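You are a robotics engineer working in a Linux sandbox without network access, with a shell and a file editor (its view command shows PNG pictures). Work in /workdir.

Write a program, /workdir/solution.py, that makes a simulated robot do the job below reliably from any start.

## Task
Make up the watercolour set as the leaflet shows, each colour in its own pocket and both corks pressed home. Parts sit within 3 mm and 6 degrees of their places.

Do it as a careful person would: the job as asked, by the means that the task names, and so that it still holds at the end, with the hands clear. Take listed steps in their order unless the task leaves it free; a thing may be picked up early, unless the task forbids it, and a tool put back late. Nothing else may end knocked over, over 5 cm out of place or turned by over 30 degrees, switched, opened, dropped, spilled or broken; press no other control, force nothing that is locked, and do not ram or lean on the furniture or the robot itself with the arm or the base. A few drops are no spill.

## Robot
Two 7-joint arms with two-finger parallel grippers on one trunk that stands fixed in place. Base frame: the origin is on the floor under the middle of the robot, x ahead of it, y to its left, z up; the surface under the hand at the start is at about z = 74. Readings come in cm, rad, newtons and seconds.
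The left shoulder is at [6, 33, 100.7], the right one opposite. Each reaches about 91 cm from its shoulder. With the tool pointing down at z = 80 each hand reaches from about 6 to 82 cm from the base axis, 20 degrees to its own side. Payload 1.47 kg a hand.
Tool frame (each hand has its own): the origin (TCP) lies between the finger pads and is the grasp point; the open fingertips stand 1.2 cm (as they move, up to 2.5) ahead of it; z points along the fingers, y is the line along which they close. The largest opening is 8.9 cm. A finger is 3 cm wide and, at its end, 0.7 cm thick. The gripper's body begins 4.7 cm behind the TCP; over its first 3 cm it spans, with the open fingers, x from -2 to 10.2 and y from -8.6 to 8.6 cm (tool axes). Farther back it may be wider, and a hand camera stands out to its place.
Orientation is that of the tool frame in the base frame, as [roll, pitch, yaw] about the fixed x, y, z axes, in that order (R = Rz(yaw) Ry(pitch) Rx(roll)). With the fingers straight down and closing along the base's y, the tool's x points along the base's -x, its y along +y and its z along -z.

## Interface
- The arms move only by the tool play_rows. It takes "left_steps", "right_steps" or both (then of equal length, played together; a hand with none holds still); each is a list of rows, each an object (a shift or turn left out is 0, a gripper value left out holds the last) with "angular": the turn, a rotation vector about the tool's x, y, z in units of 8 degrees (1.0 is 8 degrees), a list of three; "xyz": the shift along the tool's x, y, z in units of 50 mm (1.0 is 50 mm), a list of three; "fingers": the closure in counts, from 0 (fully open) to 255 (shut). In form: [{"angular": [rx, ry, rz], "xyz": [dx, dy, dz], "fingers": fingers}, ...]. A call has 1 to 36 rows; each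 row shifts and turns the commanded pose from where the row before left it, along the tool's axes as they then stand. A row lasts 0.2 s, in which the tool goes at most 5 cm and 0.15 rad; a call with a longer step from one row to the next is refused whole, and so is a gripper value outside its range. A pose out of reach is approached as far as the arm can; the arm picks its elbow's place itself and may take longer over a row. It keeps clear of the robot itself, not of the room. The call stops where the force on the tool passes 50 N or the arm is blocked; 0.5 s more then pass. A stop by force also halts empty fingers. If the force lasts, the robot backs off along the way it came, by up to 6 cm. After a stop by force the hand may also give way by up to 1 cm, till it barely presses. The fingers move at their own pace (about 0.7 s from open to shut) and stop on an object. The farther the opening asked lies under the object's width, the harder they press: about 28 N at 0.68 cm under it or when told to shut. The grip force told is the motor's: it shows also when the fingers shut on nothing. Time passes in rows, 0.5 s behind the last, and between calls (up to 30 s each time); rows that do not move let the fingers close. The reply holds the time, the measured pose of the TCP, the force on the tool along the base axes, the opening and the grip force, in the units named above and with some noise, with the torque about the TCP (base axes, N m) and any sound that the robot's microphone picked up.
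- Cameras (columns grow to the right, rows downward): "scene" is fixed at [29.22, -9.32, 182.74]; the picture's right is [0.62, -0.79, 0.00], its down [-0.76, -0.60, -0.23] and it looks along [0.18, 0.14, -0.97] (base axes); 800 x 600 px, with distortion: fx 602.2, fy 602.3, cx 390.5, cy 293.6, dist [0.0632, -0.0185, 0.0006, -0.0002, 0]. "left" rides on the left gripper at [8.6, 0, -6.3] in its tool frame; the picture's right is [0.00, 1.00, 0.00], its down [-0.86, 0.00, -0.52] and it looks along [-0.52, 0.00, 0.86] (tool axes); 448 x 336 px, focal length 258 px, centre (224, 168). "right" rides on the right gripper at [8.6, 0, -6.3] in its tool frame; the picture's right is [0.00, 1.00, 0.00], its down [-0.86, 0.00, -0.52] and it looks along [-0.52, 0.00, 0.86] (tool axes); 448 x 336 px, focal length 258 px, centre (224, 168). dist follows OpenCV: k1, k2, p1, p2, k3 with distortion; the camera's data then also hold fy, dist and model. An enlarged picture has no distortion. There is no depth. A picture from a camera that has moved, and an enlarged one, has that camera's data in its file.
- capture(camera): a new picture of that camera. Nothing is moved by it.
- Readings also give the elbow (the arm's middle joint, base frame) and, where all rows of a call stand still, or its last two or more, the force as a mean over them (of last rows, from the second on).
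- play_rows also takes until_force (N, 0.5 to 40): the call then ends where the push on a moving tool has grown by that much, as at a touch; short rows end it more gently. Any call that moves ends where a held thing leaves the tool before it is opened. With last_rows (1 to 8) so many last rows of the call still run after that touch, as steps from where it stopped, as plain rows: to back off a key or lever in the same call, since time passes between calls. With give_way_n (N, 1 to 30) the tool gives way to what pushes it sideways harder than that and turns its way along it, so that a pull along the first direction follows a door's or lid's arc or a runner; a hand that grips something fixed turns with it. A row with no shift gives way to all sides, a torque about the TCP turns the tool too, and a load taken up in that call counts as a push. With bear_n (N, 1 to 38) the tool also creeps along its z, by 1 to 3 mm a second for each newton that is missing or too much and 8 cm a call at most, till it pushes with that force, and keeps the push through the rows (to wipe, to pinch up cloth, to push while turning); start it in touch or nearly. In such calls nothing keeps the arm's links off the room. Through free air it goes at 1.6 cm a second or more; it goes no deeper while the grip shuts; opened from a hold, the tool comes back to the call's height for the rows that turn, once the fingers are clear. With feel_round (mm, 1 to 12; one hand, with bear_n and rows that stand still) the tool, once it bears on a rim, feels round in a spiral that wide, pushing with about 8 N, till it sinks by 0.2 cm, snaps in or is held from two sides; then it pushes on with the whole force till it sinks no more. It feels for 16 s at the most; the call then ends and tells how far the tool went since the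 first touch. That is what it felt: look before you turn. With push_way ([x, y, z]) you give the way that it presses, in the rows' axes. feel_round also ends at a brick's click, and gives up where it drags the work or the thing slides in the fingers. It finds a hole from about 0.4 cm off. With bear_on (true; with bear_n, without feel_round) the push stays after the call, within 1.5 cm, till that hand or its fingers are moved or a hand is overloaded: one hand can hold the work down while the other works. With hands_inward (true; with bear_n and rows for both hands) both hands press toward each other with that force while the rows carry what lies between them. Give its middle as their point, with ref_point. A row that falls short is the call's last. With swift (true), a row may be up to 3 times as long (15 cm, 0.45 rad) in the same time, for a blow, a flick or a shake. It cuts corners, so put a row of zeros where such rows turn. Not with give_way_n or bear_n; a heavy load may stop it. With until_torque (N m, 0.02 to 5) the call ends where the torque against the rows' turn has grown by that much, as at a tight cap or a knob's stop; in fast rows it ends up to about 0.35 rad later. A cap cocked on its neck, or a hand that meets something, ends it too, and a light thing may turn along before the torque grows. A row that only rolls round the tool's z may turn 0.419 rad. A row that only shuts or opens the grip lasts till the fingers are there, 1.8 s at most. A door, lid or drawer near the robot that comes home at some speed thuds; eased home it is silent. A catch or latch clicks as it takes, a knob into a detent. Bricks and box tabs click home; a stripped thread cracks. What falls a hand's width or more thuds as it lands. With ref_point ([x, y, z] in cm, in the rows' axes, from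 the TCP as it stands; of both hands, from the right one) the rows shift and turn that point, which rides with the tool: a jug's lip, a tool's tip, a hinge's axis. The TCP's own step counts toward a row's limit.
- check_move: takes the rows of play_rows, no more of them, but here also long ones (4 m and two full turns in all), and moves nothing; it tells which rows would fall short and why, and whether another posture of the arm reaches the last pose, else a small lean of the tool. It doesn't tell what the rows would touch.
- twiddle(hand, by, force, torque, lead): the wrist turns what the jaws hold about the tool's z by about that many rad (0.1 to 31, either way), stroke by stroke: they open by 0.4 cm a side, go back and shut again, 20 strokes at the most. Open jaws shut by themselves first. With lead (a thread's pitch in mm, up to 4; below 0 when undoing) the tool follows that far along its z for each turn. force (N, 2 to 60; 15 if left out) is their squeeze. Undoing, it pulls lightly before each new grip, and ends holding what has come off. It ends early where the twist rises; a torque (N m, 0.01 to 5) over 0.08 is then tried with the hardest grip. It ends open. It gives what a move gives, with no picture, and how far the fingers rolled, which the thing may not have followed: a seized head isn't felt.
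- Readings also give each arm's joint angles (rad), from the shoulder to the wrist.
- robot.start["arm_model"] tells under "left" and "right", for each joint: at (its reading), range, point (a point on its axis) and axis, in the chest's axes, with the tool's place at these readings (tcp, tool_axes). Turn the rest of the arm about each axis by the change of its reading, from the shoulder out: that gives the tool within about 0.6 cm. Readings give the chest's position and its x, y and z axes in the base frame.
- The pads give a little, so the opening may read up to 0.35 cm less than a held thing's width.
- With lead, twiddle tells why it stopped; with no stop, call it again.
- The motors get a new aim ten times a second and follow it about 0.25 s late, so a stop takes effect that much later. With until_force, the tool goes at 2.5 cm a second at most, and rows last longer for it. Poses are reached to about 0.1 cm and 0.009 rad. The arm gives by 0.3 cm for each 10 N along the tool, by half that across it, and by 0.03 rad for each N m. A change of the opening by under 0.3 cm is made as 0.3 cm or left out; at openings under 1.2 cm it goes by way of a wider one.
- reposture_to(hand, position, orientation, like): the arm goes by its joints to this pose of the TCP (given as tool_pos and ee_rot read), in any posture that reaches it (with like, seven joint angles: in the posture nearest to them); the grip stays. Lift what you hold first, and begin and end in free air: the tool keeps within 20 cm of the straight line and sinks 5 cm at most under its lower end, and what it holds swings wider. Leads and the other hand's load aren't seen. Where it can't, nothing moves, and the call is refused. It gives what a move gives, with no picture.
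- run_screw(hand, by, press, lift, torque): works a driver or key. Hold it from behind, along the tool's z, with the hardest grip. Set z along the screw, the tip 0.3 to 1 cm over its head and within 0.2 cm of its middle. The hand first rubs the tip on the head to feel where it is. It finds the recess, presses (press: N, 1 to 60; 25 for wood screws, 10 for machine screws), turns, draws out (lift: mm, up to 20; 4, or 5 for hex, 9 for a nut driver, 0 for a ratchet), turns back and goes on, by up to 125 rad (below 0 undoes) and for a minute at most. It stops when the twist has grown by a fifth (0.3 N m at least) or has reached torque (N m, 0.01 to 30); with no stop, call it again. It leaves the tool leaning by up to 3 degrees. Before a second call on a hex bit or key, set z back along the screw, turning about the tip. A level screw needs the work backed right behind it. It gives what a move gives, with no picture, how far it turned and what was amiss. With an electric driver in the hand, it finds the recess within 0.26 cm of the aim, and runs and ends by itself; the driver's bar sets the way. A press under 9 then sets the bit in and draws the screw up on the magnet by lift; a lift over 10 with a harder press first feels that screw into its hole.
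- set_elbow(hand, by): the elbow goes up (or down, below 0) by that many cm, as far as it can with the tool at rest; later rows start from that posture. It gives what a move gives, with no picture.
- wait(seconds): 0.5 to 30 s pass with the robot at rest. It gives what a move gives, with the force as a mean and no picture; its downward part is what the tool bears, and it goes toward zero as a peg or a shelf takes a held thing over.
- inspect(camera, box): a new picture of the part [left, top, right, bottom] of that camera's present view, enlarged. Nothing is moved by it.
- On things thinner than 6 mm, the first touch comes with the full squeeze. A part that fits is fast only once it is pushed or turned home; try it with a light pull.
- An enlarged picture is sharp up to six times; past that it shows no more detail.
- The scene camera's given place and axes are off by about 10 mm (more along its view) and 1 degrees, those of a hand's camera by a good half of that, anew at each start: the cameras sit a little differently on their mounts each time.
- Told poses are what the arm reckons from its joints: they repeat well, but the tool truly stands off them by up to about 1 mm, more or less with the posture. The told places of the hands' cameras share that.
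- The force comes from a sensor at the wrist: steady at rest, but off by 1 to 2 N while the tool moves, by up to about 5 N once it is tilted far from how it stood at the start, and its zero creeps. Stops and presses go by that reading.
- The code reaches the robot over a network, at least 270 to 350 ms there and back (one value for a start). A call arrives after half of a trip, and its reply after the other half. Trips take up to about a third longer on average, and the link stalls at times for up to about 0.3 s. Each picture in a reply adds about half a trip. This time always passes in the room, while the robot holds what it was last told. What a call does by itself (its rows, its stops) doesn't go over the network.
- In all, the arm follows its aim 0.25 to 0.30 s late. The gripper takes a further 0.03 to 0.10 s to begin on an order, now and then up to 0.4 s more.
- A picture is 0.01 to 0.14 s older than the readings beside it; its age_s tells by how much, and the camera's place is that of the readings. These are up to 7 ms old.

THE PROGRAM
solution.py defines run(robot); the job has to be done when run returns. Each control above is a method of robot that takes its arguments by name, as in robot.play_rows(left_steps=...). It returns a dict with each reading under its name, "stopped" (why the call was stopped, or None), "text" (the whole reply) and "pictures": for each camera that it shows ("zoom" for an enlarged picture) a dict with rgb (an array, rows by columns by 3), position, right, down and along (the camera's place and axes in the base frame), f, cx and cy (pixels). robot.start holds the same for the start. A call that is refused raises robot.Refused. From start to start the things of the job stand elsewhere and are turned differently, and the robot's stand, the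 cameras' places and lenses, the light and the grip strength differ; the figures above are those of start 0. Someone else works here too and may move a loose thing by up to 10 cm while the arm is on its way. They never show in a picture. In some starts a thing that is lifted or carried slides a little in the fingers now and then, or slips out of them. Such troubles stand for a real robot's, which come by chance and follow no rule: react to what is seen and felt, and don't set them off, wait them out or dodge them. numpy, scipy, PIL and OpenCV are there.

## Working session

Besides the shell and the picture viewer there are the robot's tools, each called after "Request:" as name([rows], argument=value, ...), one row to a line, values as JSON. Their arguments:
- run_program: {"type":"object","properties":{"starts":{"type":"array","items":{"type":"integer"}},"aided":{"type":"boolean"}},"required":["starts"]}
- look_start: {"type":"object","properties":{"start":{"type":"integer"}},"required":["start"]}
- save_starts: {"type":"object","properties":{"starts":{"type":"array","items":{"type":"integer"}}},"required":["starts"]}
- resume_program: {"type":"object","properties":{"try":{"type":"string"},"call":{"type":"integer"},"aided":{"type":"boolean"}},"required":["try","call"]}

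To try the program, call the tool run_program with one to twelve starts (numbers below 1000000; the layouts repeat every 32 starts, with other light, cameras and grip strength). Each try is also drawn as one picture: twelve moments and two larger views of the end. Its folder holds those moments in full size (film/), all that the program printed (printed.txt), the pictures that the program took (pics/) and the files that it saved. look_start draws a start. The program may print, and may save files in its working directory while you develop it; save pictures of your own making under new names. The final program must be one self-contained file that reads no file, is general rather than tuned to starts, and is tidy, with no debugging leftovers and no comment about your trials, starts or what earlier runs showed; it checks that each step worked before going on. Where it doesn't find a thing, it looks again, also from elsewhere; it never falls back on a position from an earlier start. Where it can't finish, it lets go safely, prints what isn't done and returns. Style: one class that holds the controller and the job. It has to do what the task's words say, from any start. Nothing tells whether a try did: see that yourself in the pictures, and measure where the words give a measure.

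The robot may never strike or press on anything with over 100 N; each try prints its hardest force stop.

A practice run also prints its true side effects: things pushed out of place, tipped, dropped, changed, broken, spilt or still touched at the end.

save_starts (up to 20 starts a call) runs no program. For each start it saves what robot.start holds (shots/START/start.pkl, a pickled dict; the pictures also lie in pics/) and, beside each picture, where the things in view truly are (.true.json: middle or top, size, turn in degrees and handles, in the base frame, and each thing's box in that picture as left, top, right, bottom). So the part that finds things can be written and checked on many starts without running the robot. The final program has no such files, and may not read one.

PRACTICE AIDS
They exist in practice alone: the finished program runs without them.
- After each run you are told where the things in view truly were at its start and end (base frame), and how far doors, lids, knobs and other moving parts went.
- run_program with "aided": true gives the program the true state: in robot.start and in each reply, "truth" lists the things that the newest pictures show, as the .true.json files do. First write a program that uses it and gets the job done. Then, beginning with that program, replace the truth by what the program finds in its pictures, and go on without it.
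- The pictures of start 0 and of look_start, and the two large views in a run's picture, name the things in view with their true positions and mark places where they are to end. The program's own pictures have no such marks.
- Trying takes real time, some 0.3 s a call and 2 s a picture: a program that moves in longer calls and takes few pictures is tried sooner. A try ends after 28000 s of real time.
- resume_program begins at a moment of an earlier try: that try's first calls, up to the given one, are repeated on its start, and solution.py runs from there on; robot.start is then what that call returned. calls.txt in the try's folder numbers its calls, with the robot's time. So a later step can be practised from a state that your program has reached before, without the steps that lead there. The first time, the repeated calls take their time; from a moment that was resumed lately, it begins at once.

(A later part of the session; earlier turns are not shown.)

```bash
cd /workdir && cat src/75_fallen.py src/80_job.py src/90_run.py
```

```text
    # ------------------------------------------------------------------ fallen parts

    def middle(self, kind, pose):
        return self.apply(pose, BODY[kind][3] / 2 * UP)

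    def turned(self, kind, pose, turn):
        """A part's pose after this turn (base axes) about its middle."""
        middle = self.middle(kind, pose)
        return self.pose(middle, turn) @ self.pose(-middle) @ pose

    def resting(self, kind):
        """The poses in which a part can rest on the level z = 0, with its middle over the origin."""
        quarter = np.pi / 2
        if kind == "pan":
            rests = (((0, 0, 0), 12, np.pi), ((0, np.pi, 0), 12, np.pi), ((0, quarter, 0), 24, 2 * np.pi),
                     ((quarter, 0, 0), 24, 2 * np.pi))
        elif kind == "brush":
            rests = (((0, quarter, 0), 90, 2 * np.pi),)
        else:
            rests = (((0, 0, 0), 1, 0), ((0, np.pi, 0), 1, 0), ((0, quarter, 0), 24, 2 * np.pi))
        poses = []
        for turn, count, period in rests:
            pose = self.turned(kind, np.eye(4), turn)
            height = -self.apply(pose, self.hull(kind))[:, 2].min()
            poses += [self.upright(0, 0, height, yaw) @ pose for yaw in np.arange(count) * period / count]
        return poses

    def with_fields(self, view, place):
        """The picture without the known things, with coarse and fine edge fields for parts near place."""
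        view = self.masked(view)
        pixel = np.linalg.norm(self.camera(view)[:3, 3] - place) / view["lens"][0, 0]
        for key, blur in (("coarse", max(0.12 / pixel, 0.8)), ("fine", 0.7)):
            view[key] = np.dstack(self.edge_fields(view["image"], blur, 0.025 / np.sqrt(blur))) * view["free"][..., None]
        return view

    def likeness(self, views, key, kind, pose, slides):
        """How well the pictures' edges bear out a part at this pose, for each shift of it."""
        inverse = np.linalg.inv(pose)
        return np.mean([self.agreement(view, view[key], pose, self.outline(kind, (inverse @ self.camera(view))[:3, 3]),
                                       slides) for view in views], 0)

    def has_colour(self, name, view, pose):
        """Whether what the picture shows at this pose has a colour that the part has."""
        kind = self.kind(name)
        middle = BODY[kind][3] / 2 * UP
        hue, saturation, _ = self.tint(self.colour(view, pose, middle + 0.5 * (self.hull(kind) - middle)))
        wanted = 15 if kind == "brush" else LOOKS[self.label(name)][1]
        if saturation < 0.33 and (kind == "pan" or wanted is None):
            return True
        return wanted is not None and saturation > 0.2 and abs(self.wrap(hue - wanted, 360)) < 35

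    def spot_fallen(self, name, view, centre, reach):
        """Places within reach of centre at which a part may lie, in any way; the likeliest first."""
        kind, found = self.kind(name), []
        view = self.with_fields(view, centre)
        grid = np.array([(x, y, 0) for x in np.arange(-3, 3, 0.25) for y in np.arange(-3, 3, 0.25)])
        for step in itertools.product(np.arange(-24, 25, 6.0), np.arange(-24, 25, 6.0), [0]):
            tile = np.r_[centre[:2], TABLE] + step
            if np.linalg.norm(step) > reach or not self.shown(view, tile + grid).any():
                continue
            slides = grid + np.outer(self.over_block(tile + grid), UP) * BODY["block"][3]
            for rest in self.resting(kind):
                scores = self.likeness([view], "coarse", kind, self.pose(tile) @ rest, slides)
                found.append((scores.max(), self.pose(tile + slides[scores.argmax()]) @ rest))
        chosen = []
        for score, pose in sorted(found, key=lambda item: -item[0])[:300]:
            place = self.middle(kind, pose)
            apart = all(np.linalg.norm(place - other) > 2.5 for _, other in chosen)
            on_leaflet = self.leaflet is not None and self.leaflet_distance(
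                np.linspace(place, self.camera(view)[:3, 3], 40)).min() < 0
            if score > 0.3 and apart and not on_leaflet and self.has_colour(name, view, pose):
                chosen.append((score, place))
        return chosen

    def right_way_round(self, kind, views, pose):
        """Over 0 where the colours speak for a part's top being where this pose has it, else under 0."""
        top, votes = BODY[kind][3], []
        for view in views:
            if kind == "brush":
                handle, ferrule = (self.tint(self.colour(view, pose, self.ring(0.1, z)))[0] for z in (top - 8.8, 8.8))
                votes.append(np.clip(self.wrap(ferrule - handle, 360) / 30, -1, 1))
            elif kind in ("pan", "jar"):
                toward = (np.linalg.inv(pose) @ self.camera(view))[:3, 3]
                end = top * (toward[2] > 0)
                rim = self.rectangle(1.2, 1.7, end) if kind == "pan" else self.ring(1.6, end)
                inner, outer = (np.log(self.colour(view, pose, zone) + 0.1) for zone in (self.ring(0.6, end), rim))
                marked = np.clip(np.linalg.norm(inner - outer) / 0.15 - 2, -1, 1)
                votes.append(marked * np.clip(2 * (toward[2] - end) / np.linalg.norm(toward), -1, 1))
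        return np.mean(votes) if votes else 0.0

    def fit_fallen(self, name, views, place):
        """The merit and the pose of the best fit of a part, lying in any way near place, to these pictures."""
        kind = self.kind(name)
        views = [self.with_fields(view, place) for view in views]
        levels = np.arange(-0.9, 1.6, 0.4) + BODY["block"][3] if self.over_block(place, 2.0) else []
        span = np.arange(-2, 2.1, 0.25)
        grid = np.array(list(itertools.product(span, span, (0, *levels))))
        cube = np.array(list(itertools.product((-1, 0, 1), repeat=3)))
        starts, fits = [], []
        for rest in self.resting(kind):
            pose = self.pose((*place[:2], TABLE)) @ rest
            scores = self.likeness(views, "coarse", kind, pose, grid)
            starts.append((scores.max(), self.pose(grid[scores.argmax()]) @ pose))
        for _, pose in sorted(starts, key=lambda item: -item[0])[:8]:
            for key, size in (("coarse", 0.16), ("coarse", 0.08), ("fine", 0.04)):
                turns = np.vstack([np.zeros(3), np.eye(3), -np.eye(3)]) * size * (0.2 if kind == "brush" else 0.8)
                for _ in range(5):
                    options = [self.turned(kind, pose, turn) for turn in turns]
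                    scores = np.array([self.likeness(views, key, kind, option, size * cube) for option in options])
                    turn, slide = np.unravel_index(scores.argmax(), scores.shape)
                    pose = self.pose(size * cube[slide]) @ options[turn]
                    if turn == 0 and not cube[slide].any():
                        break
            for option in (pose, self.turned(kind, pose, np.pi * pose[:3, 1])):
                merit = self.likeness(views, "fine", kind, option, np.zeros((1, 3)))[0]
                fits.append((merit + 0.15 * self.right_way_round(kind, views, option), merit, option))
        return max(fits, key=lambda fit: fit[0])[1:]

    # ------------------------------------------------------------------ keeping track

    def observe(self, view, centre, reach):
        """Corrects what is known of the loose things by a picture. Gives the names that it shows."""
        seen = set()
        for sighting in sorted(self.scan(view, centre, reach), key=lambda s: -s["merit"]):
            pose = self.level(sighting["pose"])
            if self.shown(view, self.apply(pose, self.top_edges(LOOKS[sighting["label"]][0])[:, :3])).mean() < 0.8:
                continue
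            gaps = {name: self.gap(pose, known) for name, known in self.loose.items()}
            fitting = [name for name in (*PARTS, "holder") if self.label(name) == sighting["label"]
                       and name not in (*seen, *self.placed, self.held and self.held[0])]
            name = min(fitting, key=lambda n: gaps.get(n, 11.0), default=None)
            taken = any(gap < 2.5 for other, gap in gaps.items() if other != name)
            if name and (gaps.get(name, 9) < 1.5 or (not taken and sighting["merit"] > 0.45 and gaps.get(name, 0) < 12)):
                self.loose[name] = pose
                seen.add(name)
        return seen

    def hand_for(self, place):
        """The hand that is best placed to look at a spot."""
        return min(SIDE, key=lambda h: np.linalg.norm(place[:2] - self.shoulder(h)[:2]) + 10 * (h != self.hand))

    def look_at(self, place, distance, turn=0.0):
        """A picture of a spot on the table, turned by so much from the arm's own direction."""
        hand = self.hand_for(place)
        self.use(hand)
        for tilt in np.radians((18, 30, 42, 54, 66)):
            stance = self.view_stance((*place[:2], TABLE), distance, self.outward(hand, place) + turn, tilt)
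            if self.spare_reach(hand, [stance])[0] > 1 and self.clearance([stance], 8.9)[0] > 3:
                return self.look(hand) if self.travel(hand, stance, opening=8.9) else None
        return None

    def search(self, name):
        """Looks for a thing round where it was last seen, and then all over the table."""
        last = self.loose.pop(name, None)
        views = [] if last is None else [(last[:3, 3], 32, turn) for turn in (0.0, 0.9, -0.9)]
        views += [(np.array([x, y, TABLE]), 34, 0.0) for y in (45, 15, -15, -45) for x in (45, 70)]
        for place, distance, turn in views:
            view = self.look_at(place, distance, turn)
            if view and name in self.observe(view, self.aim_point(view), 26):
                return True
        return False

    def masked(self, view, without=()):
        """The picture without what the load and the things that stand about cover."""
        view = dict(view, free=view["free"].copy())
        for kind, pose in self.bodies((*without, "block", "socket")):
            self.hide(view, self.apply(pose, self.hull(kind)))
        if self.held:
            self.hide(view, self.apply(view["tool"] @ self.held[1], self.hull(self.kind(self.held[0]))))
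        return view

    def locate_block(self, view):
        """Fits the block to a close picture. Tells whether it is still where it was."""
        edges, freedom = self.top_edges("block"), (0.3, 0.3, 0.1, 0.004, 0.004, 0.01)
        wanted = (edges[:, 1] > -6.9) | (abs(edges[:, 0]) > 9.5)     # not over the maker's label
        for name in self.placed:
            wanted &= self.body_distance(edges[:, :3], self.kind(name), self.pose(PARTS[name][1])) > 0.2
        edges = edges[wanted]
        outward = np.c_[edges[:, 4], -edges[:, 3]]
        toward = (np.linalg.inv(self.block) @ self.camera(view))[:2, 3] - edges[:, :2]
        far_wall = ((outward * toward).sum(1) < 0) & (abs(edges[:, :2]) < (14.5, 6.5)).all(1)
        edges[far_wall, :2] -= 0.05 * outward[far_wall]     # there the foot of the chamfer shows most
        view = self.masked(view)
        fits = [self.refine(view, self.level(self.block), edges, freedom, spans) for spans in ((3, 2), (7, 4, 3, 2))]
        pose, share, _ = max(fits, key=lambda fit: fit[1])
        self.dbg2 = share
        if share > 0.55:
            self.block = pose
        return share > 0.55

    def search_block(self):
        for turn in (0.0, 0.7, -0.7):
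            view = self.look_at(self.block[:3, 3], 36, turn)
            found = self.sight(view, "block", self.block[:2, 3], 14) if view else []
            if found:
                self.block = self.level(found[0]["pose"])
                return True
        return False

    def locate_load(self, hand):
        """Measures how the load sits in the fingers, however it may have slid. Tells whether that worked."""
        name, inside = self.held
        around = self.hull(self.kind(name))[:, None] + 0.5 * np.vstack([np.eye(3), -np.eye(3)])
        view = self.look(hand, at=self.apply(self.told_pose(hand) @ inside, around.reshape(-1, 3)))
        return self.fit_load(view)

    def fit_load(self, view):
        name, inside = self.held
        kind, tool = self.kind(name), view["tool"]
        view = dict(view, free=np.ones_like(view["free"]))
        edges = self.load_edges(kind, (np.linalg.inv(tool @ inside) @ self.camera(view))[:3, 3])
        coarse, fine = (np.dstack(self.edge_fields(view["image"], blur, 0.03)) for blur in (1.5, 0.5))

        def score(fields, guess, slides):
            agreement = self.agreement(view, fields, tool @ guess, edges, slides @ tool[:3, :3].T)
            slid = np.linalg.norm((guess - inside)[:3, 3] + slides, axis=1)
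            return agreement - 0.04 * slid - 0.5 * np.linalg.norm((guess - inside)[:3, 2])

        sight = (inside - MOUNT)[:3, 3] * (1, 0, 1) / np.linalg.norm((inside - MOUNT)[:3, 3])
        steps = itertools.product(np.arange(-1.2, 1.21, 0.04), np.arange(-0.12, 0.13, 0.04), np.arange(-1.0, 1.21, 0.2))
        slides = np.array(list(steps)) @ [np.cross(sight, (0, 1, 0)), (0, 1, 0), sight]
        pitch = 0.002 if kind == "cork" else 0.01
        freedom = (0.2, 0.2, 0.2, *((pitch, 0.004) if abs(inside[1, 0]) > 0.7 else (0.004, pitch)),
                   0.01 if kind == "pan" else 0.001)
        pads, fits = self.pose(self.fingertip(self.opening(view["hand"])) * UP), []
        for turn in np.radians([0] if kind == "cork" else np.arange(-12, 13, 3)):
            guess = pads @ self.pose(turn=(0, turn, 0)) @ np.linalg.inv(pads) @ inside
            scores = score(coarse, guess, slides)
            for _ in range(2 if turn else 6):
                slide = slides[scores.argmax()]
                scores[np.linalg.norm(slides - slide, axis=1) < 0.07] = -1
                pose, share, _ = self.refine(view, tool @ self.pose(slide) @ guess, edges, freedom, (4, 3, 2))
                fit = np.linalg.inv(tool) @ pose
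                fits.append((score(fine, fit, np.zeros((1, 3)))[0] + share, share, fit))
        merit, share, fit = max(fits, key=lambda item: item[0])
        self.dbg = merit, share
        if share > 0.6:
            self.held = name, fit
        return share > 0.6

    def sits_in_seat(self, name, view):
        """Whether a picture shows a part upright at the bottom of its seat."""
        kind = self.kind(name)
        self.locate_block(view)
        seat = self.seat(name)
        if kind == "brush":
            toward = (self.camera(view) - seat)[:3, 3]
            seat = self.upright(*seat[:3, 3], np.arctan2(toward[1], toward[0]))
        edges = self.load_edges(kind, (np.linalg.inv(seat) @ self.camera(view))[:3, 3])
        freedom = (0.3, 0.3, 0.001, 0.001, 0.001, 0.05 if kind == "pan" else 0.001)
        pose, share, _ = self.refine(view, seat, edges[edges[:, 2] > POCKET_DEPTH[kind]], freedom, (4, 3, 2))
        self.note("seated?", self.gap(pose, seat), share)
        return share > 0.42 and self.gap(pose, seat) < 0.25

    # ------------------------------------------------------------------ the job

    def holding(self, hand):
        """Whether the load is still in the fingers; if not, it is taken to lie below them."""
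        name, inside = self.held
        width = 2 * BODY[self.kind(name)][0 if abs(inside[1, 0]) > 0.7 else 1]
        if abs(self.opening(hand) - width + 0.05) < 0.35:
            return True
        self.held = None
        self.loose[name] = self.level(self.told_pose(hand) @ inside)
        return False

    def pick(self, name, plan):
        """Looks at a part from just above, takes it and lifts it. Tells whether it is in the hand."""
        hand, grasp, kind = plan["hand"], plan["grasp"], self.kind(name)
        rise, opening = np.r_[RISE[kind] * UP, 0, 0], grasp["width"] + plan["play"]
        expected, sought = self.standing(name), "holder" if name == "brush" else name
        self.use(hand)
        if not self.travel(hand, self.grasp_stance(expected, grasp, plan["heading"]) + rise, opening):
            return False
        if sought not in self.observe(self.look(hand), expected[:2, 3], 9.0):
            self.search(sought)
            return False
        pose = self.standing(name)
        cost, heading = self.best_heading(hand, name, pose, grasp, plan["play"], (name,), plan["heading"])
        if cost == np.inf or self.gap(pose, expected) > 1.5:
            return False
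        stance = self.grasp_stance(pose, grasp, heading)
        self.move(hand, stance + rise * 0.8)
        if self.move(hand, stance, step=0.5, until_force=5):
            self.grip(hand, grasp["width"] - 0.8)
            turn = self.wrap(heading - self.yaw(pose), np.pi / 2 if kind == "pan" else 4 * np.pi)
            inside = np.linalg.inv(self.tool_pose(stance)) @ pose @ self.pose(turn=turn * UP)
            inside[1, 3] = 0
            self.held = name, inside
            if self.holding(hand):
                self.loose.pop(name, None)
                self.move(hand, stance + rise * 0.6, step=1.5)
                return self.holding(hand)
            self.grip(hand, opening)
        self.move(hand, stance + rise)
        return False

    def carry_stance(self, place, heading):
        """The stance at which the load stands upright with its foot at this place."""
        inside = self.held[1]
        tilt = np.arctan2(inside[0, 2], -inside[2, 2])
        return np.r_[place - self.apply(self.tool_pose((0, 0, 0, heading, tilt)), inside[:3, 3]), heading, tilt]

    def foot_height(self, hand):
        """How high the load's foot is over the table."""
        return (self.told_pose(hand) @ self.held[1])[2, 3] - TABLE

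    def let_go(self, hand, play):
        """Opens the fingers by play and lifts them clear of what they held. Gives its pose."""
        name, inside = self.held
        pose, self.held = self.told_pose(hand) @ inside, None
        self.grip(hand, self.opening(hand) + 0.1 + play)
        self.shift(hand, RISE[self.kind(name)] * UP, step=1.5)
        return pose

    def set_down(self, name, plan):
        """Stands the load on the table at the plan's goal."""
        hand, place = plan["hand"], plan["goal"][:3, 3]
        self.travel(hand, self.carry_stance(place + 2.5 * UP, plan["put_heading"]))
        if self.holding(hand):
            self.touch_down(hand, self.foot_height(hand) + 0.8, 4)
            self.loose[name] = self.level(self.let_go(hand, 0.8))

    def put_aside(self, name, plan):
        """Stands the load on the nearest free spot that the hand reaches."""
        hand = plan["hand"]
        for spot in self.free_spots(name, self.stance[hand]):
            goal = self.upright(*spot, self.outward(hand, spot) - (plan["grasp"]["turn"] or 0))
            cost, heading = self.best_heading(hand, name, goal, plan["grasp"], 0.8, (name,))
            if cost < np.inf:
                return self.set_down(name, dict(plan, goal=goal, put_heading=heading))

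    def bearing_point(self, hand):
        """Presses the load lightly on what it has met. Gives where it bears, from the middle of its foot."""
        wrenches = []
        for drop in (-0.15, 0.45):
            self.play(hand, [self.tool_pose(self.stance[hand] - np.r_[drop * UP, 0, 0])] * 3, give=1.0)
            wrenches.append([self.readings[hand + "_contact_force"], self.readings[hand + "_moment"]])
        force, moment = np.subtract(*wrenches[::-1])
        moment = 100 * moment - np.cross(self.command[hand][:3, :3] @ self.held[1][:3, 3], force)
        self.note("bearing", self.upright(0, 0, 0, -self.stance[hand][3])[:3, :3] @ (np.cross(UP, moment) / max(force[2], 3.0)), self.upright(0, 0, 0, -self.stance[hand][3])[:3, :3] @ force)
        return np.cross(UP, moment) / max(force[2], 3.0)

    def lower_in(self, name, hand):
        """Lowers the load into its seat, easing it off any edge that it meets. Tells whether it got down."""
        kind, floor = self.kind(name), PARTS[name][1][2]
        for _ in range(5):
            self.touch_down(hand, self.foot_height(hand) - floor + 1.5, 12)
            if not self.holding(hand):
                return False
            short = self.foot_height(hand) - floor
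            self.note("lowered", name, 0.0, short)
            if short < (0.45 if kind == "cork" else 0.3):
                return True
            if short > POCKET_DEPTH[kind] + 0.4:
                return False
            bearing = self.bearing_point(hand)
            self.shift(hand, 0.25 * UP)
            self.shift(hand, -0.1 * bearing / max(np.linalg.norm(bearing), 0.3))
        return False

    def insert(self, name, plan):
        """Carries the load over its seat, lines it up by the camera and lowers it to the bottom."""
        hand, kind, heading = plan["hand"], self.kind(name), plan["put_heading"]
        depth = POCKET_DEPTH[kind]
        for _ in range(3):
            self.travel(hand, self.carry_stance(self.seat(name)[:3, 3] + (depth + 2.5) * UP, heading))
            if not self.holding(hand):
                return
            if not self.locate_load(hand):
                break
            view = self.look(hand)
            if not self.locate_block(view):
                break
            if kind == "pan":
                heading += self.wrap(self.yaw(self.block) - self.yaw(view["tool"] @ self.held[1]), np.pi)
            place = self.apply(self.upright(*self.seat(name)[:3, 3], heading), (-0.04, 0, depth + 0.4))
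            self.move(hand, self.carry_stance(place, heading), step=1.0)
            if self.holding(hand) and self.lower_in(name, hand):
                self.let_go(hand, 2.0 if kind == "brush" else 0.6)
                self.placed.add(name)
                if kind == "cork":
                    self.press_home(name, hand)
                if not self.sits_in_seat(name, self.look(hand)):
                    self.note("NOT SEATED", name)
            if not self.held:
                return
        self.put_aside(name, plan)

    def press_home(self, name, hand):
        """Presses a cork down with the shut fingers. Tells whether it went all the way."""
        seat, options = self.level(self.block) @ self.pose(PARTS[name][1]), []
        for tilt in np.radians(np.arange(0, 37, 6)):
            grasp = {"turn": None, "tilt": tilt, "height": BODY["cork"][3], "ahead": 1.3 * (tilt > 0), "width": 0.0}
            cost, heading = self.best_heading(hand, name, seat, grasp, 0.0, (name,), self.stance[hand][3])
            options.append((cost + 30 * tilt ** 2, tuple(self.grasp_stance(seat, grasp, heading))))
        stance, back = np.array(min(options)[1]), self.stance[hand]
        self.move(hand, stance + np.r_[3 * UP, 0, 0], opening=0.0, step=1.0)
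        for _ in range(3):
            self.move(hand, stance + np.r_[0.7 * UP, 0, 0], step=1.0)
            self.touch_down(hand, 3.5, 35)
            short = self.told_pose(hand)[2, 3] - stance[2]
            self.note("pressed", name, short, stance[4], self.readings[hand + "_contact_force"])
            if short < 0.2:
                break
        self.shift(hand, 3 * UP, step=1.0)
        self.move(hand, back, opening=5.0, step=1.0)
        return short < 0.2

    def bring(self, name):
        """Takes one part to its seat, by as many moves and tries as that needs."""
        for _ in range(6):
            if self.standing(name) is None and not self.search("holder" if name == "brush" else name):
                return
            plan = self.plan(name)
            if plan is None:
                return
            if self.pick(name, plan):
                (self.insert if plan["goal"] is None else self.set_down)(name, plan)
            if name in self.placed or self.held:
                return

    def note(self, *a):
        pass

    def run(self):
        for hand in SIDE:
            self.get_ready(hand)
        self.survey()
        for name in PARTS:
            if name not in CORKED or CORKED[name] in self.placed:
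                self.bring(name)
        self.use(None)


def run(robot):
    WatercolourJob(robot).run()
```

```bash
cd /workdir && cat harness.py dev.py ed.py sm.sh t30.py; ls runs
```

```text
import pickle, time, traceback
np.set_printoptions(suppress=True, precision=2, linewidth=200)
_LOG = open('out.txt', 'w')
_NM = {'yellow': 'yellow pan', 'orange': 'orange pan', 'red': 'red pan', 'pink': 'pink pan', 'purple': 'purple pan', 'blue': 'blue pan', 'green': 'green pan', 'black': 'black pan', 'teal': 'teal jar', 'grey': 'grey jar', 'mixing': 'dish', 'drilled': 'holder', 'wash': 'brush', 'cork': 'cork', 'beech': 'block', 'leaflet': 'leaflet'}
def _f(a):
    if isinstance(a, (float, np.floating)): return f'{a:.2f}'
    if isinstance(a, np.ndarray) and a.shape == (4, 4): return f'<{a[0,3]:.2f} {a[1,3]:.2f} {a[2,3]:.2f} y{np.degrees(np.arctan2(a[1,0],a[0,0])):.1f} t{np.degrees(np.arccos(min(1,abs(a[2,2])))):.1f}>'
    if isinstance(a, dict): return '{' + ' '.join(f'{k}:{_f(v)}' for k, v in a.items() if k not in ('view', 'traced')) + '}'
    if isinstance(a, (tuple, list)): return '(' + ' '.join(map(_f, a)) + ')'
    return str(a)
class Dev(WatercolourJob):
    def __init__(self, robot):
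        self.log = []; self.truth = {}; self.n = 0; self.depth = 0; self.npic = 0
        super().__init__(robot); self.take(robot.start)
        self.log.append(dict(control='start', reply=robot.start))
    def take(self, reply):
        corks = []
        for t in reply.get('truth') or []:
            k = _NM.get(t['name'].split()[0], t['name'])
            if k == 'cork': corks.append(t)
            else: self.truth[k] = t
        if corks: self.truth['corks'] = corks
    def tr(self, name):
        ts = self.truth.get('corks', []) if name in CORKED else [self.truth[name]] if name in self.truth else []
        return ' | '.join(f"T{t['centre']} y{t['yaw']} t{t['tilt']} z{t['foot_top_z']}" for t in ts)
    def note(self, *a):
        _LOG.write(f"[{self.n} {self.readings['t']:.0f}s] " + '  ' * self.depth + ' '.join(map(_f, a)) + '\n'); _LOG.flush()
    def state(self):
        return {k: pickle.loads(pickle.dumps(v)) for k, v in vars(self).items() if k not in ('robot', 'log', 'readings', 'truth')}
    def call(self, control, **a):
        st = self.state() if control in ('capture', 'inspect') else None
        self.n += 1
        try: r = super().call(control, **a)
        except Exception as e:
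            self.n -= 1; self.note('REFUSED', control, e); raise
        self.take(r)
        rec = dict(r)
        if r.get('pictures'):
            rec['pictures'] = {k: dict(p, rgb=cv2.imencode('.png', p['rgb'])[1]) for k, p in r['pictures'].items()}
        self.log.append(dict(control=control, args=a, reply=rec, state=st, n=self.n))
        if r.get('stopped') and 'until_force' not in a: self.note('STOP', control, r['stopped'])
        if 'bear_n' in a: self.note('BEAR', r['text'].split('\n')[0][:300])
        return r
    def save(self):
        pickle.dump(self.log, open('log.pkl', 'wb'))
def _wrap(name, show):
    base = getattr(WatercolourJob, name, None)
    if base is None: return
    def f(self, *a, **k):
        self.depth += 1
        try: r = base(self, *a, **k)
        finally: self.depth -= 1
        s = show(self, r, *a, **k)
        if s is not None: self.note(name, *s)
        return r
    setattr(Dev, name, f)
def _survey(s, r):
    s.note('cpu', time.process_time()); s.note('block', s.block, s.tr('block')); s.note('leaflet', s.leaflet, s.tr('leaflet'))
    for h in SIDE: s.note(h, s.mount_error[h][:3, 3], Rotation.from_matrix(s.mount_error[h][:3, :3]).as_rotvec() * 100, s.table_colour.get(h))
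    for n in (*PARTS, 'holder'): s.note(n, s.loose.get(n), s.tr(n))
    return ()
_wrap('survey', _survey)
_wrap('plan', lambda s, r, n, *a: (n, r))
_wrap('pick', lambda s, r, n, p: (n, r, s.opening(p['hand']), s.held))
_wrap('travel', lambda s, r, h, g, *a, **k: None if r else ('FAILED', h, np.array(g), s.stance[h], s.readings[h + '_joint angles']))
_wrap('observe', lambda s, r, *a: [(n, s.loose[n], s.tr(n)) for n in r])
_wrap('search', lambda s, r, n: (n, r))
_wrap('search_block', lambda s, r: (r, s.block))
_wrap('locate_block', lambda s, r, *a: (r, s.block, s.tr('block')))
_wrap('locate_load', lambda s, r, h: (r, s.held[1][:3, 3], s.held[1][:3, :3].round(3).tolist()[0], s.told_pose(h) @ s.held[1], s.tr(s.held[0])) if s.held else (r,))
_wrap('locate_seat', lambda s, r, n, *a: (r, s.apply(np.linalg.inv(s.block), r)) if r is not None else (r,))
_wrap('insert', lambda s, r, n, p: (n, n in s.placed, s.tr(n)))
_wrap('set_down', lambda s, r, n, p: (n, s.loose.get(n), s.tr(n)))
_wrap('put_aside', lambda s, r, n, p: (n,))
_wrap('holding', lambda s, r, h: None if r else ('LOST', s.opening(h)))
_wrap('get_ready', lambda s, r, h: (h, s.readings[h + '_joint angles']))
def run(robot):
    job = Dev(robot)
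    try: job.run()
    except Exception: job.note(traceback.format_exc()); print(traceback.format_exc()[-600:])
    job.note('cpu', time.process_time()); job.save()
import numpy as np,cv2,pickle,glob,json,time,types
np.set_printoptions(suppress=True,precision=2,linewidth=220)
def load(files=None,stub=''):
    import os
    src=''.join(open(f).read() for f in (files or sorted(glob.glob('/workdir/src/*.py'))))
    m=types.ModuleType('sol');exec(compile(src,'sol','exec'),m.__dict__);return m
class Log:
    def __init__(s,d,m=None):
        s.L=pickle.load(open(f'/workdir/runs/{d}/log.pkl','rb'));s.m=m or load();s.start=s.L[0]['reply']
    def pics(s,control=None): return [e['n'] for e in s.L[1:] if e['control'] in ((control,) if control else ('capture','inspect'))]
    def at(s,n):
        "job state and view of call n"
        J=s.m.WatercolourJob(types.SimpleNamespace(start=s.start));e=s.L[n]
        for x in s.L[1:n]: J.readings.update(x['reply'])
        vars(J).update(pickle.loads(pickle.dumps(e['state'])))
        p=dict(list(e['reply']['pictures'].values())[0]);p['rgb']=cv2.imdecode(p['rgb'],1)
        v=J.as_view(e['args']['camera'],p);v['rgb']=p['rgb'];v['truth']=e['reply'].get('truth') or []
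        return J,v
def truth_of(v,key,near=None):
    ts=[t for t in v['truth'] if key in t['name']]
    if near is not None: ts.sort(key=lambda t:np.linalg.norm(np.array(t['centre'][:2])-near[:2]))
    return ts[0] if ts else None
def draw(J,v,pts=(),z=2,mask=False):
    im=v['rgb'].copy()
    if mask: im[v['free']==0]//=2
    im=cv2.resize(im,None,fx=z,fy=z,interpolation=cv2.INTER_CUBIC)
    for P,c in pts:
        for p in (J.project(v,P) if P.shape[-1]==3 else P): cv2.circle(im,tuple(int(round(x*16)) for x in np.clip((p+.5)*z-.5,-999,9999)),14,c,-1,cv2.LINE_AA,4)
    return im
def sheet(ims,cols,name='/tmp/s.png'):
    ims=list(ims)+[np.zeros_like(ims[0])]*(-len(ims)%cols)
    cv2.imwrite(name,np.vstack([np.hstack(ims[i:i+cols]) for i in range(0,len(ims),cols)])[...,::-1])
def sub(f,a,b,n=1):
    import glob
    f=glob.glob(f'/workdir/src/{f}*.py')[0] if not f.endswith('.py') else f
    s=open(f).read(); assert s.count(a)>=1,(f,a); assert s.count(a)==n,(f,a,s.count(a)); open(f,'w').write(s.replace(a,b))
def rep(name,new):
    "replace a method by name"
    import glob,re
    for f in glob.glob('/workdir/src/*.py'):
        s=open(f).read()
        m=re.search(r'(    @staticmethod\n)?    def '+name+r'\(.*?(?=\n    (def |@|# ---)|\Z)',s,re.S)
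        if m:
            t=s[:m.start()]+(new.strip('\n')+'\n' if new else '')+s[m.end()+(0 if new else 1):]
            open(f,'w').write(t);return
    raise KeyError(name)
#!/bin/bash
# short summary of runs
for r in "$@"; do echo "== $r"; grep -E "FAILED|LOST|STOP|REFUSED|NOT SEATED|False|search|put_aside|set_down|Error|None$| None T|NOTE" runs/$r/out.txt | grep -v "brush None" | cut -c1-${W:-200}; grep -E "lowered|pressed" runs/$r/out.txt | awk '{printf "%s ", $0}' | sed -E 's/\[[0-9]+ [0-9]+s\] +//g; s/lowered //g; s/ pan//g; s/\([^)]*\)//g; s/ 0.00 / /g; s/  +/ /g'; echo; done
from dev import *
m=load();ims=[]
for run,n0,name in (('012_start8',148,'green pan'),('012_start9',184,'teal jar')):
    G=Log(run,m);ns=[n for n in G.pics() if n>n0][:4];J,_=G.at(ns[1]);V=[G.at(n)[1] for n in ns];kind=J.kind(name)
    print(truth_of(V[1],name.split()[0]))
    for v in V[1:]:
        t0=time.time();c=J.spot_fallen(name,v,J.aim_point(v),18);print('%.1fs'%(time.time()-t0),[(round(s,2),p) for s,p in c[:4]])
    for s,p in c[:3]:
        t0=time.time();mer,P=J.fit_fallen(name,V[1:],p);print('%.1fs'%(time.time()-t0),mer,J.middle(kind,P),P[:3,2])
        if p is c[0][1]:
            for v in V[1:]:
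                im=draw(J,v,[(J.apply(P,J.outline(kind,(np.linalg.inv(P)@J.camera(v))[:3,3])[:,:3]),(255,0,0))],4);u=(J.project(v,J.middle(kind,P))*4).astype(int);ims.append(im[u[1]-150:u[1]+150,u[0]-150:u[0]+150])
sheet(ims,3)
002_start6
004_start0
005_start0
006_start0
007_start1
007_start17
007_start30
008_start0
009_start0
010_start1
010_start17
010_start2
010_start3
011_start18
011_start4
011_start5
011_start8
012_start11
012_start18
012_start21
012_start8
012_start9
```

```bash
cd /workdir && python3 t30.py 2>&1 | tail -20
```

```text
{'name': 'green paint pan', 'centre': [58.4, 41.7, 74.9], 'size': [2.6, 3.6, 1.8], 'yaw': 106.0, 'tilt': 180, 'foot_top_z': [74.0, 75.9]}
4.6s [(np.float64(0.67), array([58.2 , 41.54, 74.9 ])), (np.float64(0.43), array([66.45, 41.54, 75.3 ])), (np.float64(0.42), array([72.7 , 27.54, 75.3 ])), (np.float64(0.41), array([57.2 , 43.79, 75.8 ]))]
5.1s [(np.float64(0.76), array([58.18, 41.62, 74.9 ])), (np.float64(0.42), array([53.93, 27.37, 75.3 ])), (np.float64(0.41), array([63.43, 43.12, 75.8 ])), (np.float64(0.4), array([62.18, 22.12, 75.3 ]))]
4.5s [(np.float64(0.81), array([58.21, 41.69, 74.9 ])), (np.float64(0.43), array([60.96, 27.69, 74.9 ])), (np.float64(0.38), array([72.46, 56.44, 75.3 ])), (np.float64(0.38), array([72.96, 53.94, 74.9 ]))]
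1.2s 0.8097426548227377 [58.09 41.6  75.02] [-0.22 -0.13 -0.97]
1.0s 0.40394015815751816 [60.8  27.23 73.66] [-0.06 -0.22 -0.97]
1.0s 0.4316364168329905 [73.16 54.32 74.7 ] [ 0.16 -0.09 -0.98]
{'name': 'teal water jar', 'centre': [57.0, -37.6, 75.9], 'size': [3.8, 3.8, 4.0], 'yaw': 173.0, 'tilt': 90, 'foot_top_z': [73.3, 78.5]}
2.2s [(np.float64(0.62), array([ 57.01, -37.47,  75.9 ]))]
2.0s [(np.float64(0.7), array([ 56.98, -37.52,  75.9 ]))]
2.0s [(np.float64(0.57), array([ 57.09, -37.53,  75.9 ]))]
0.9s 0.7345589224634366 [ 57.   -37.61  75.86] [-0.13 -0.99  0.02]
```

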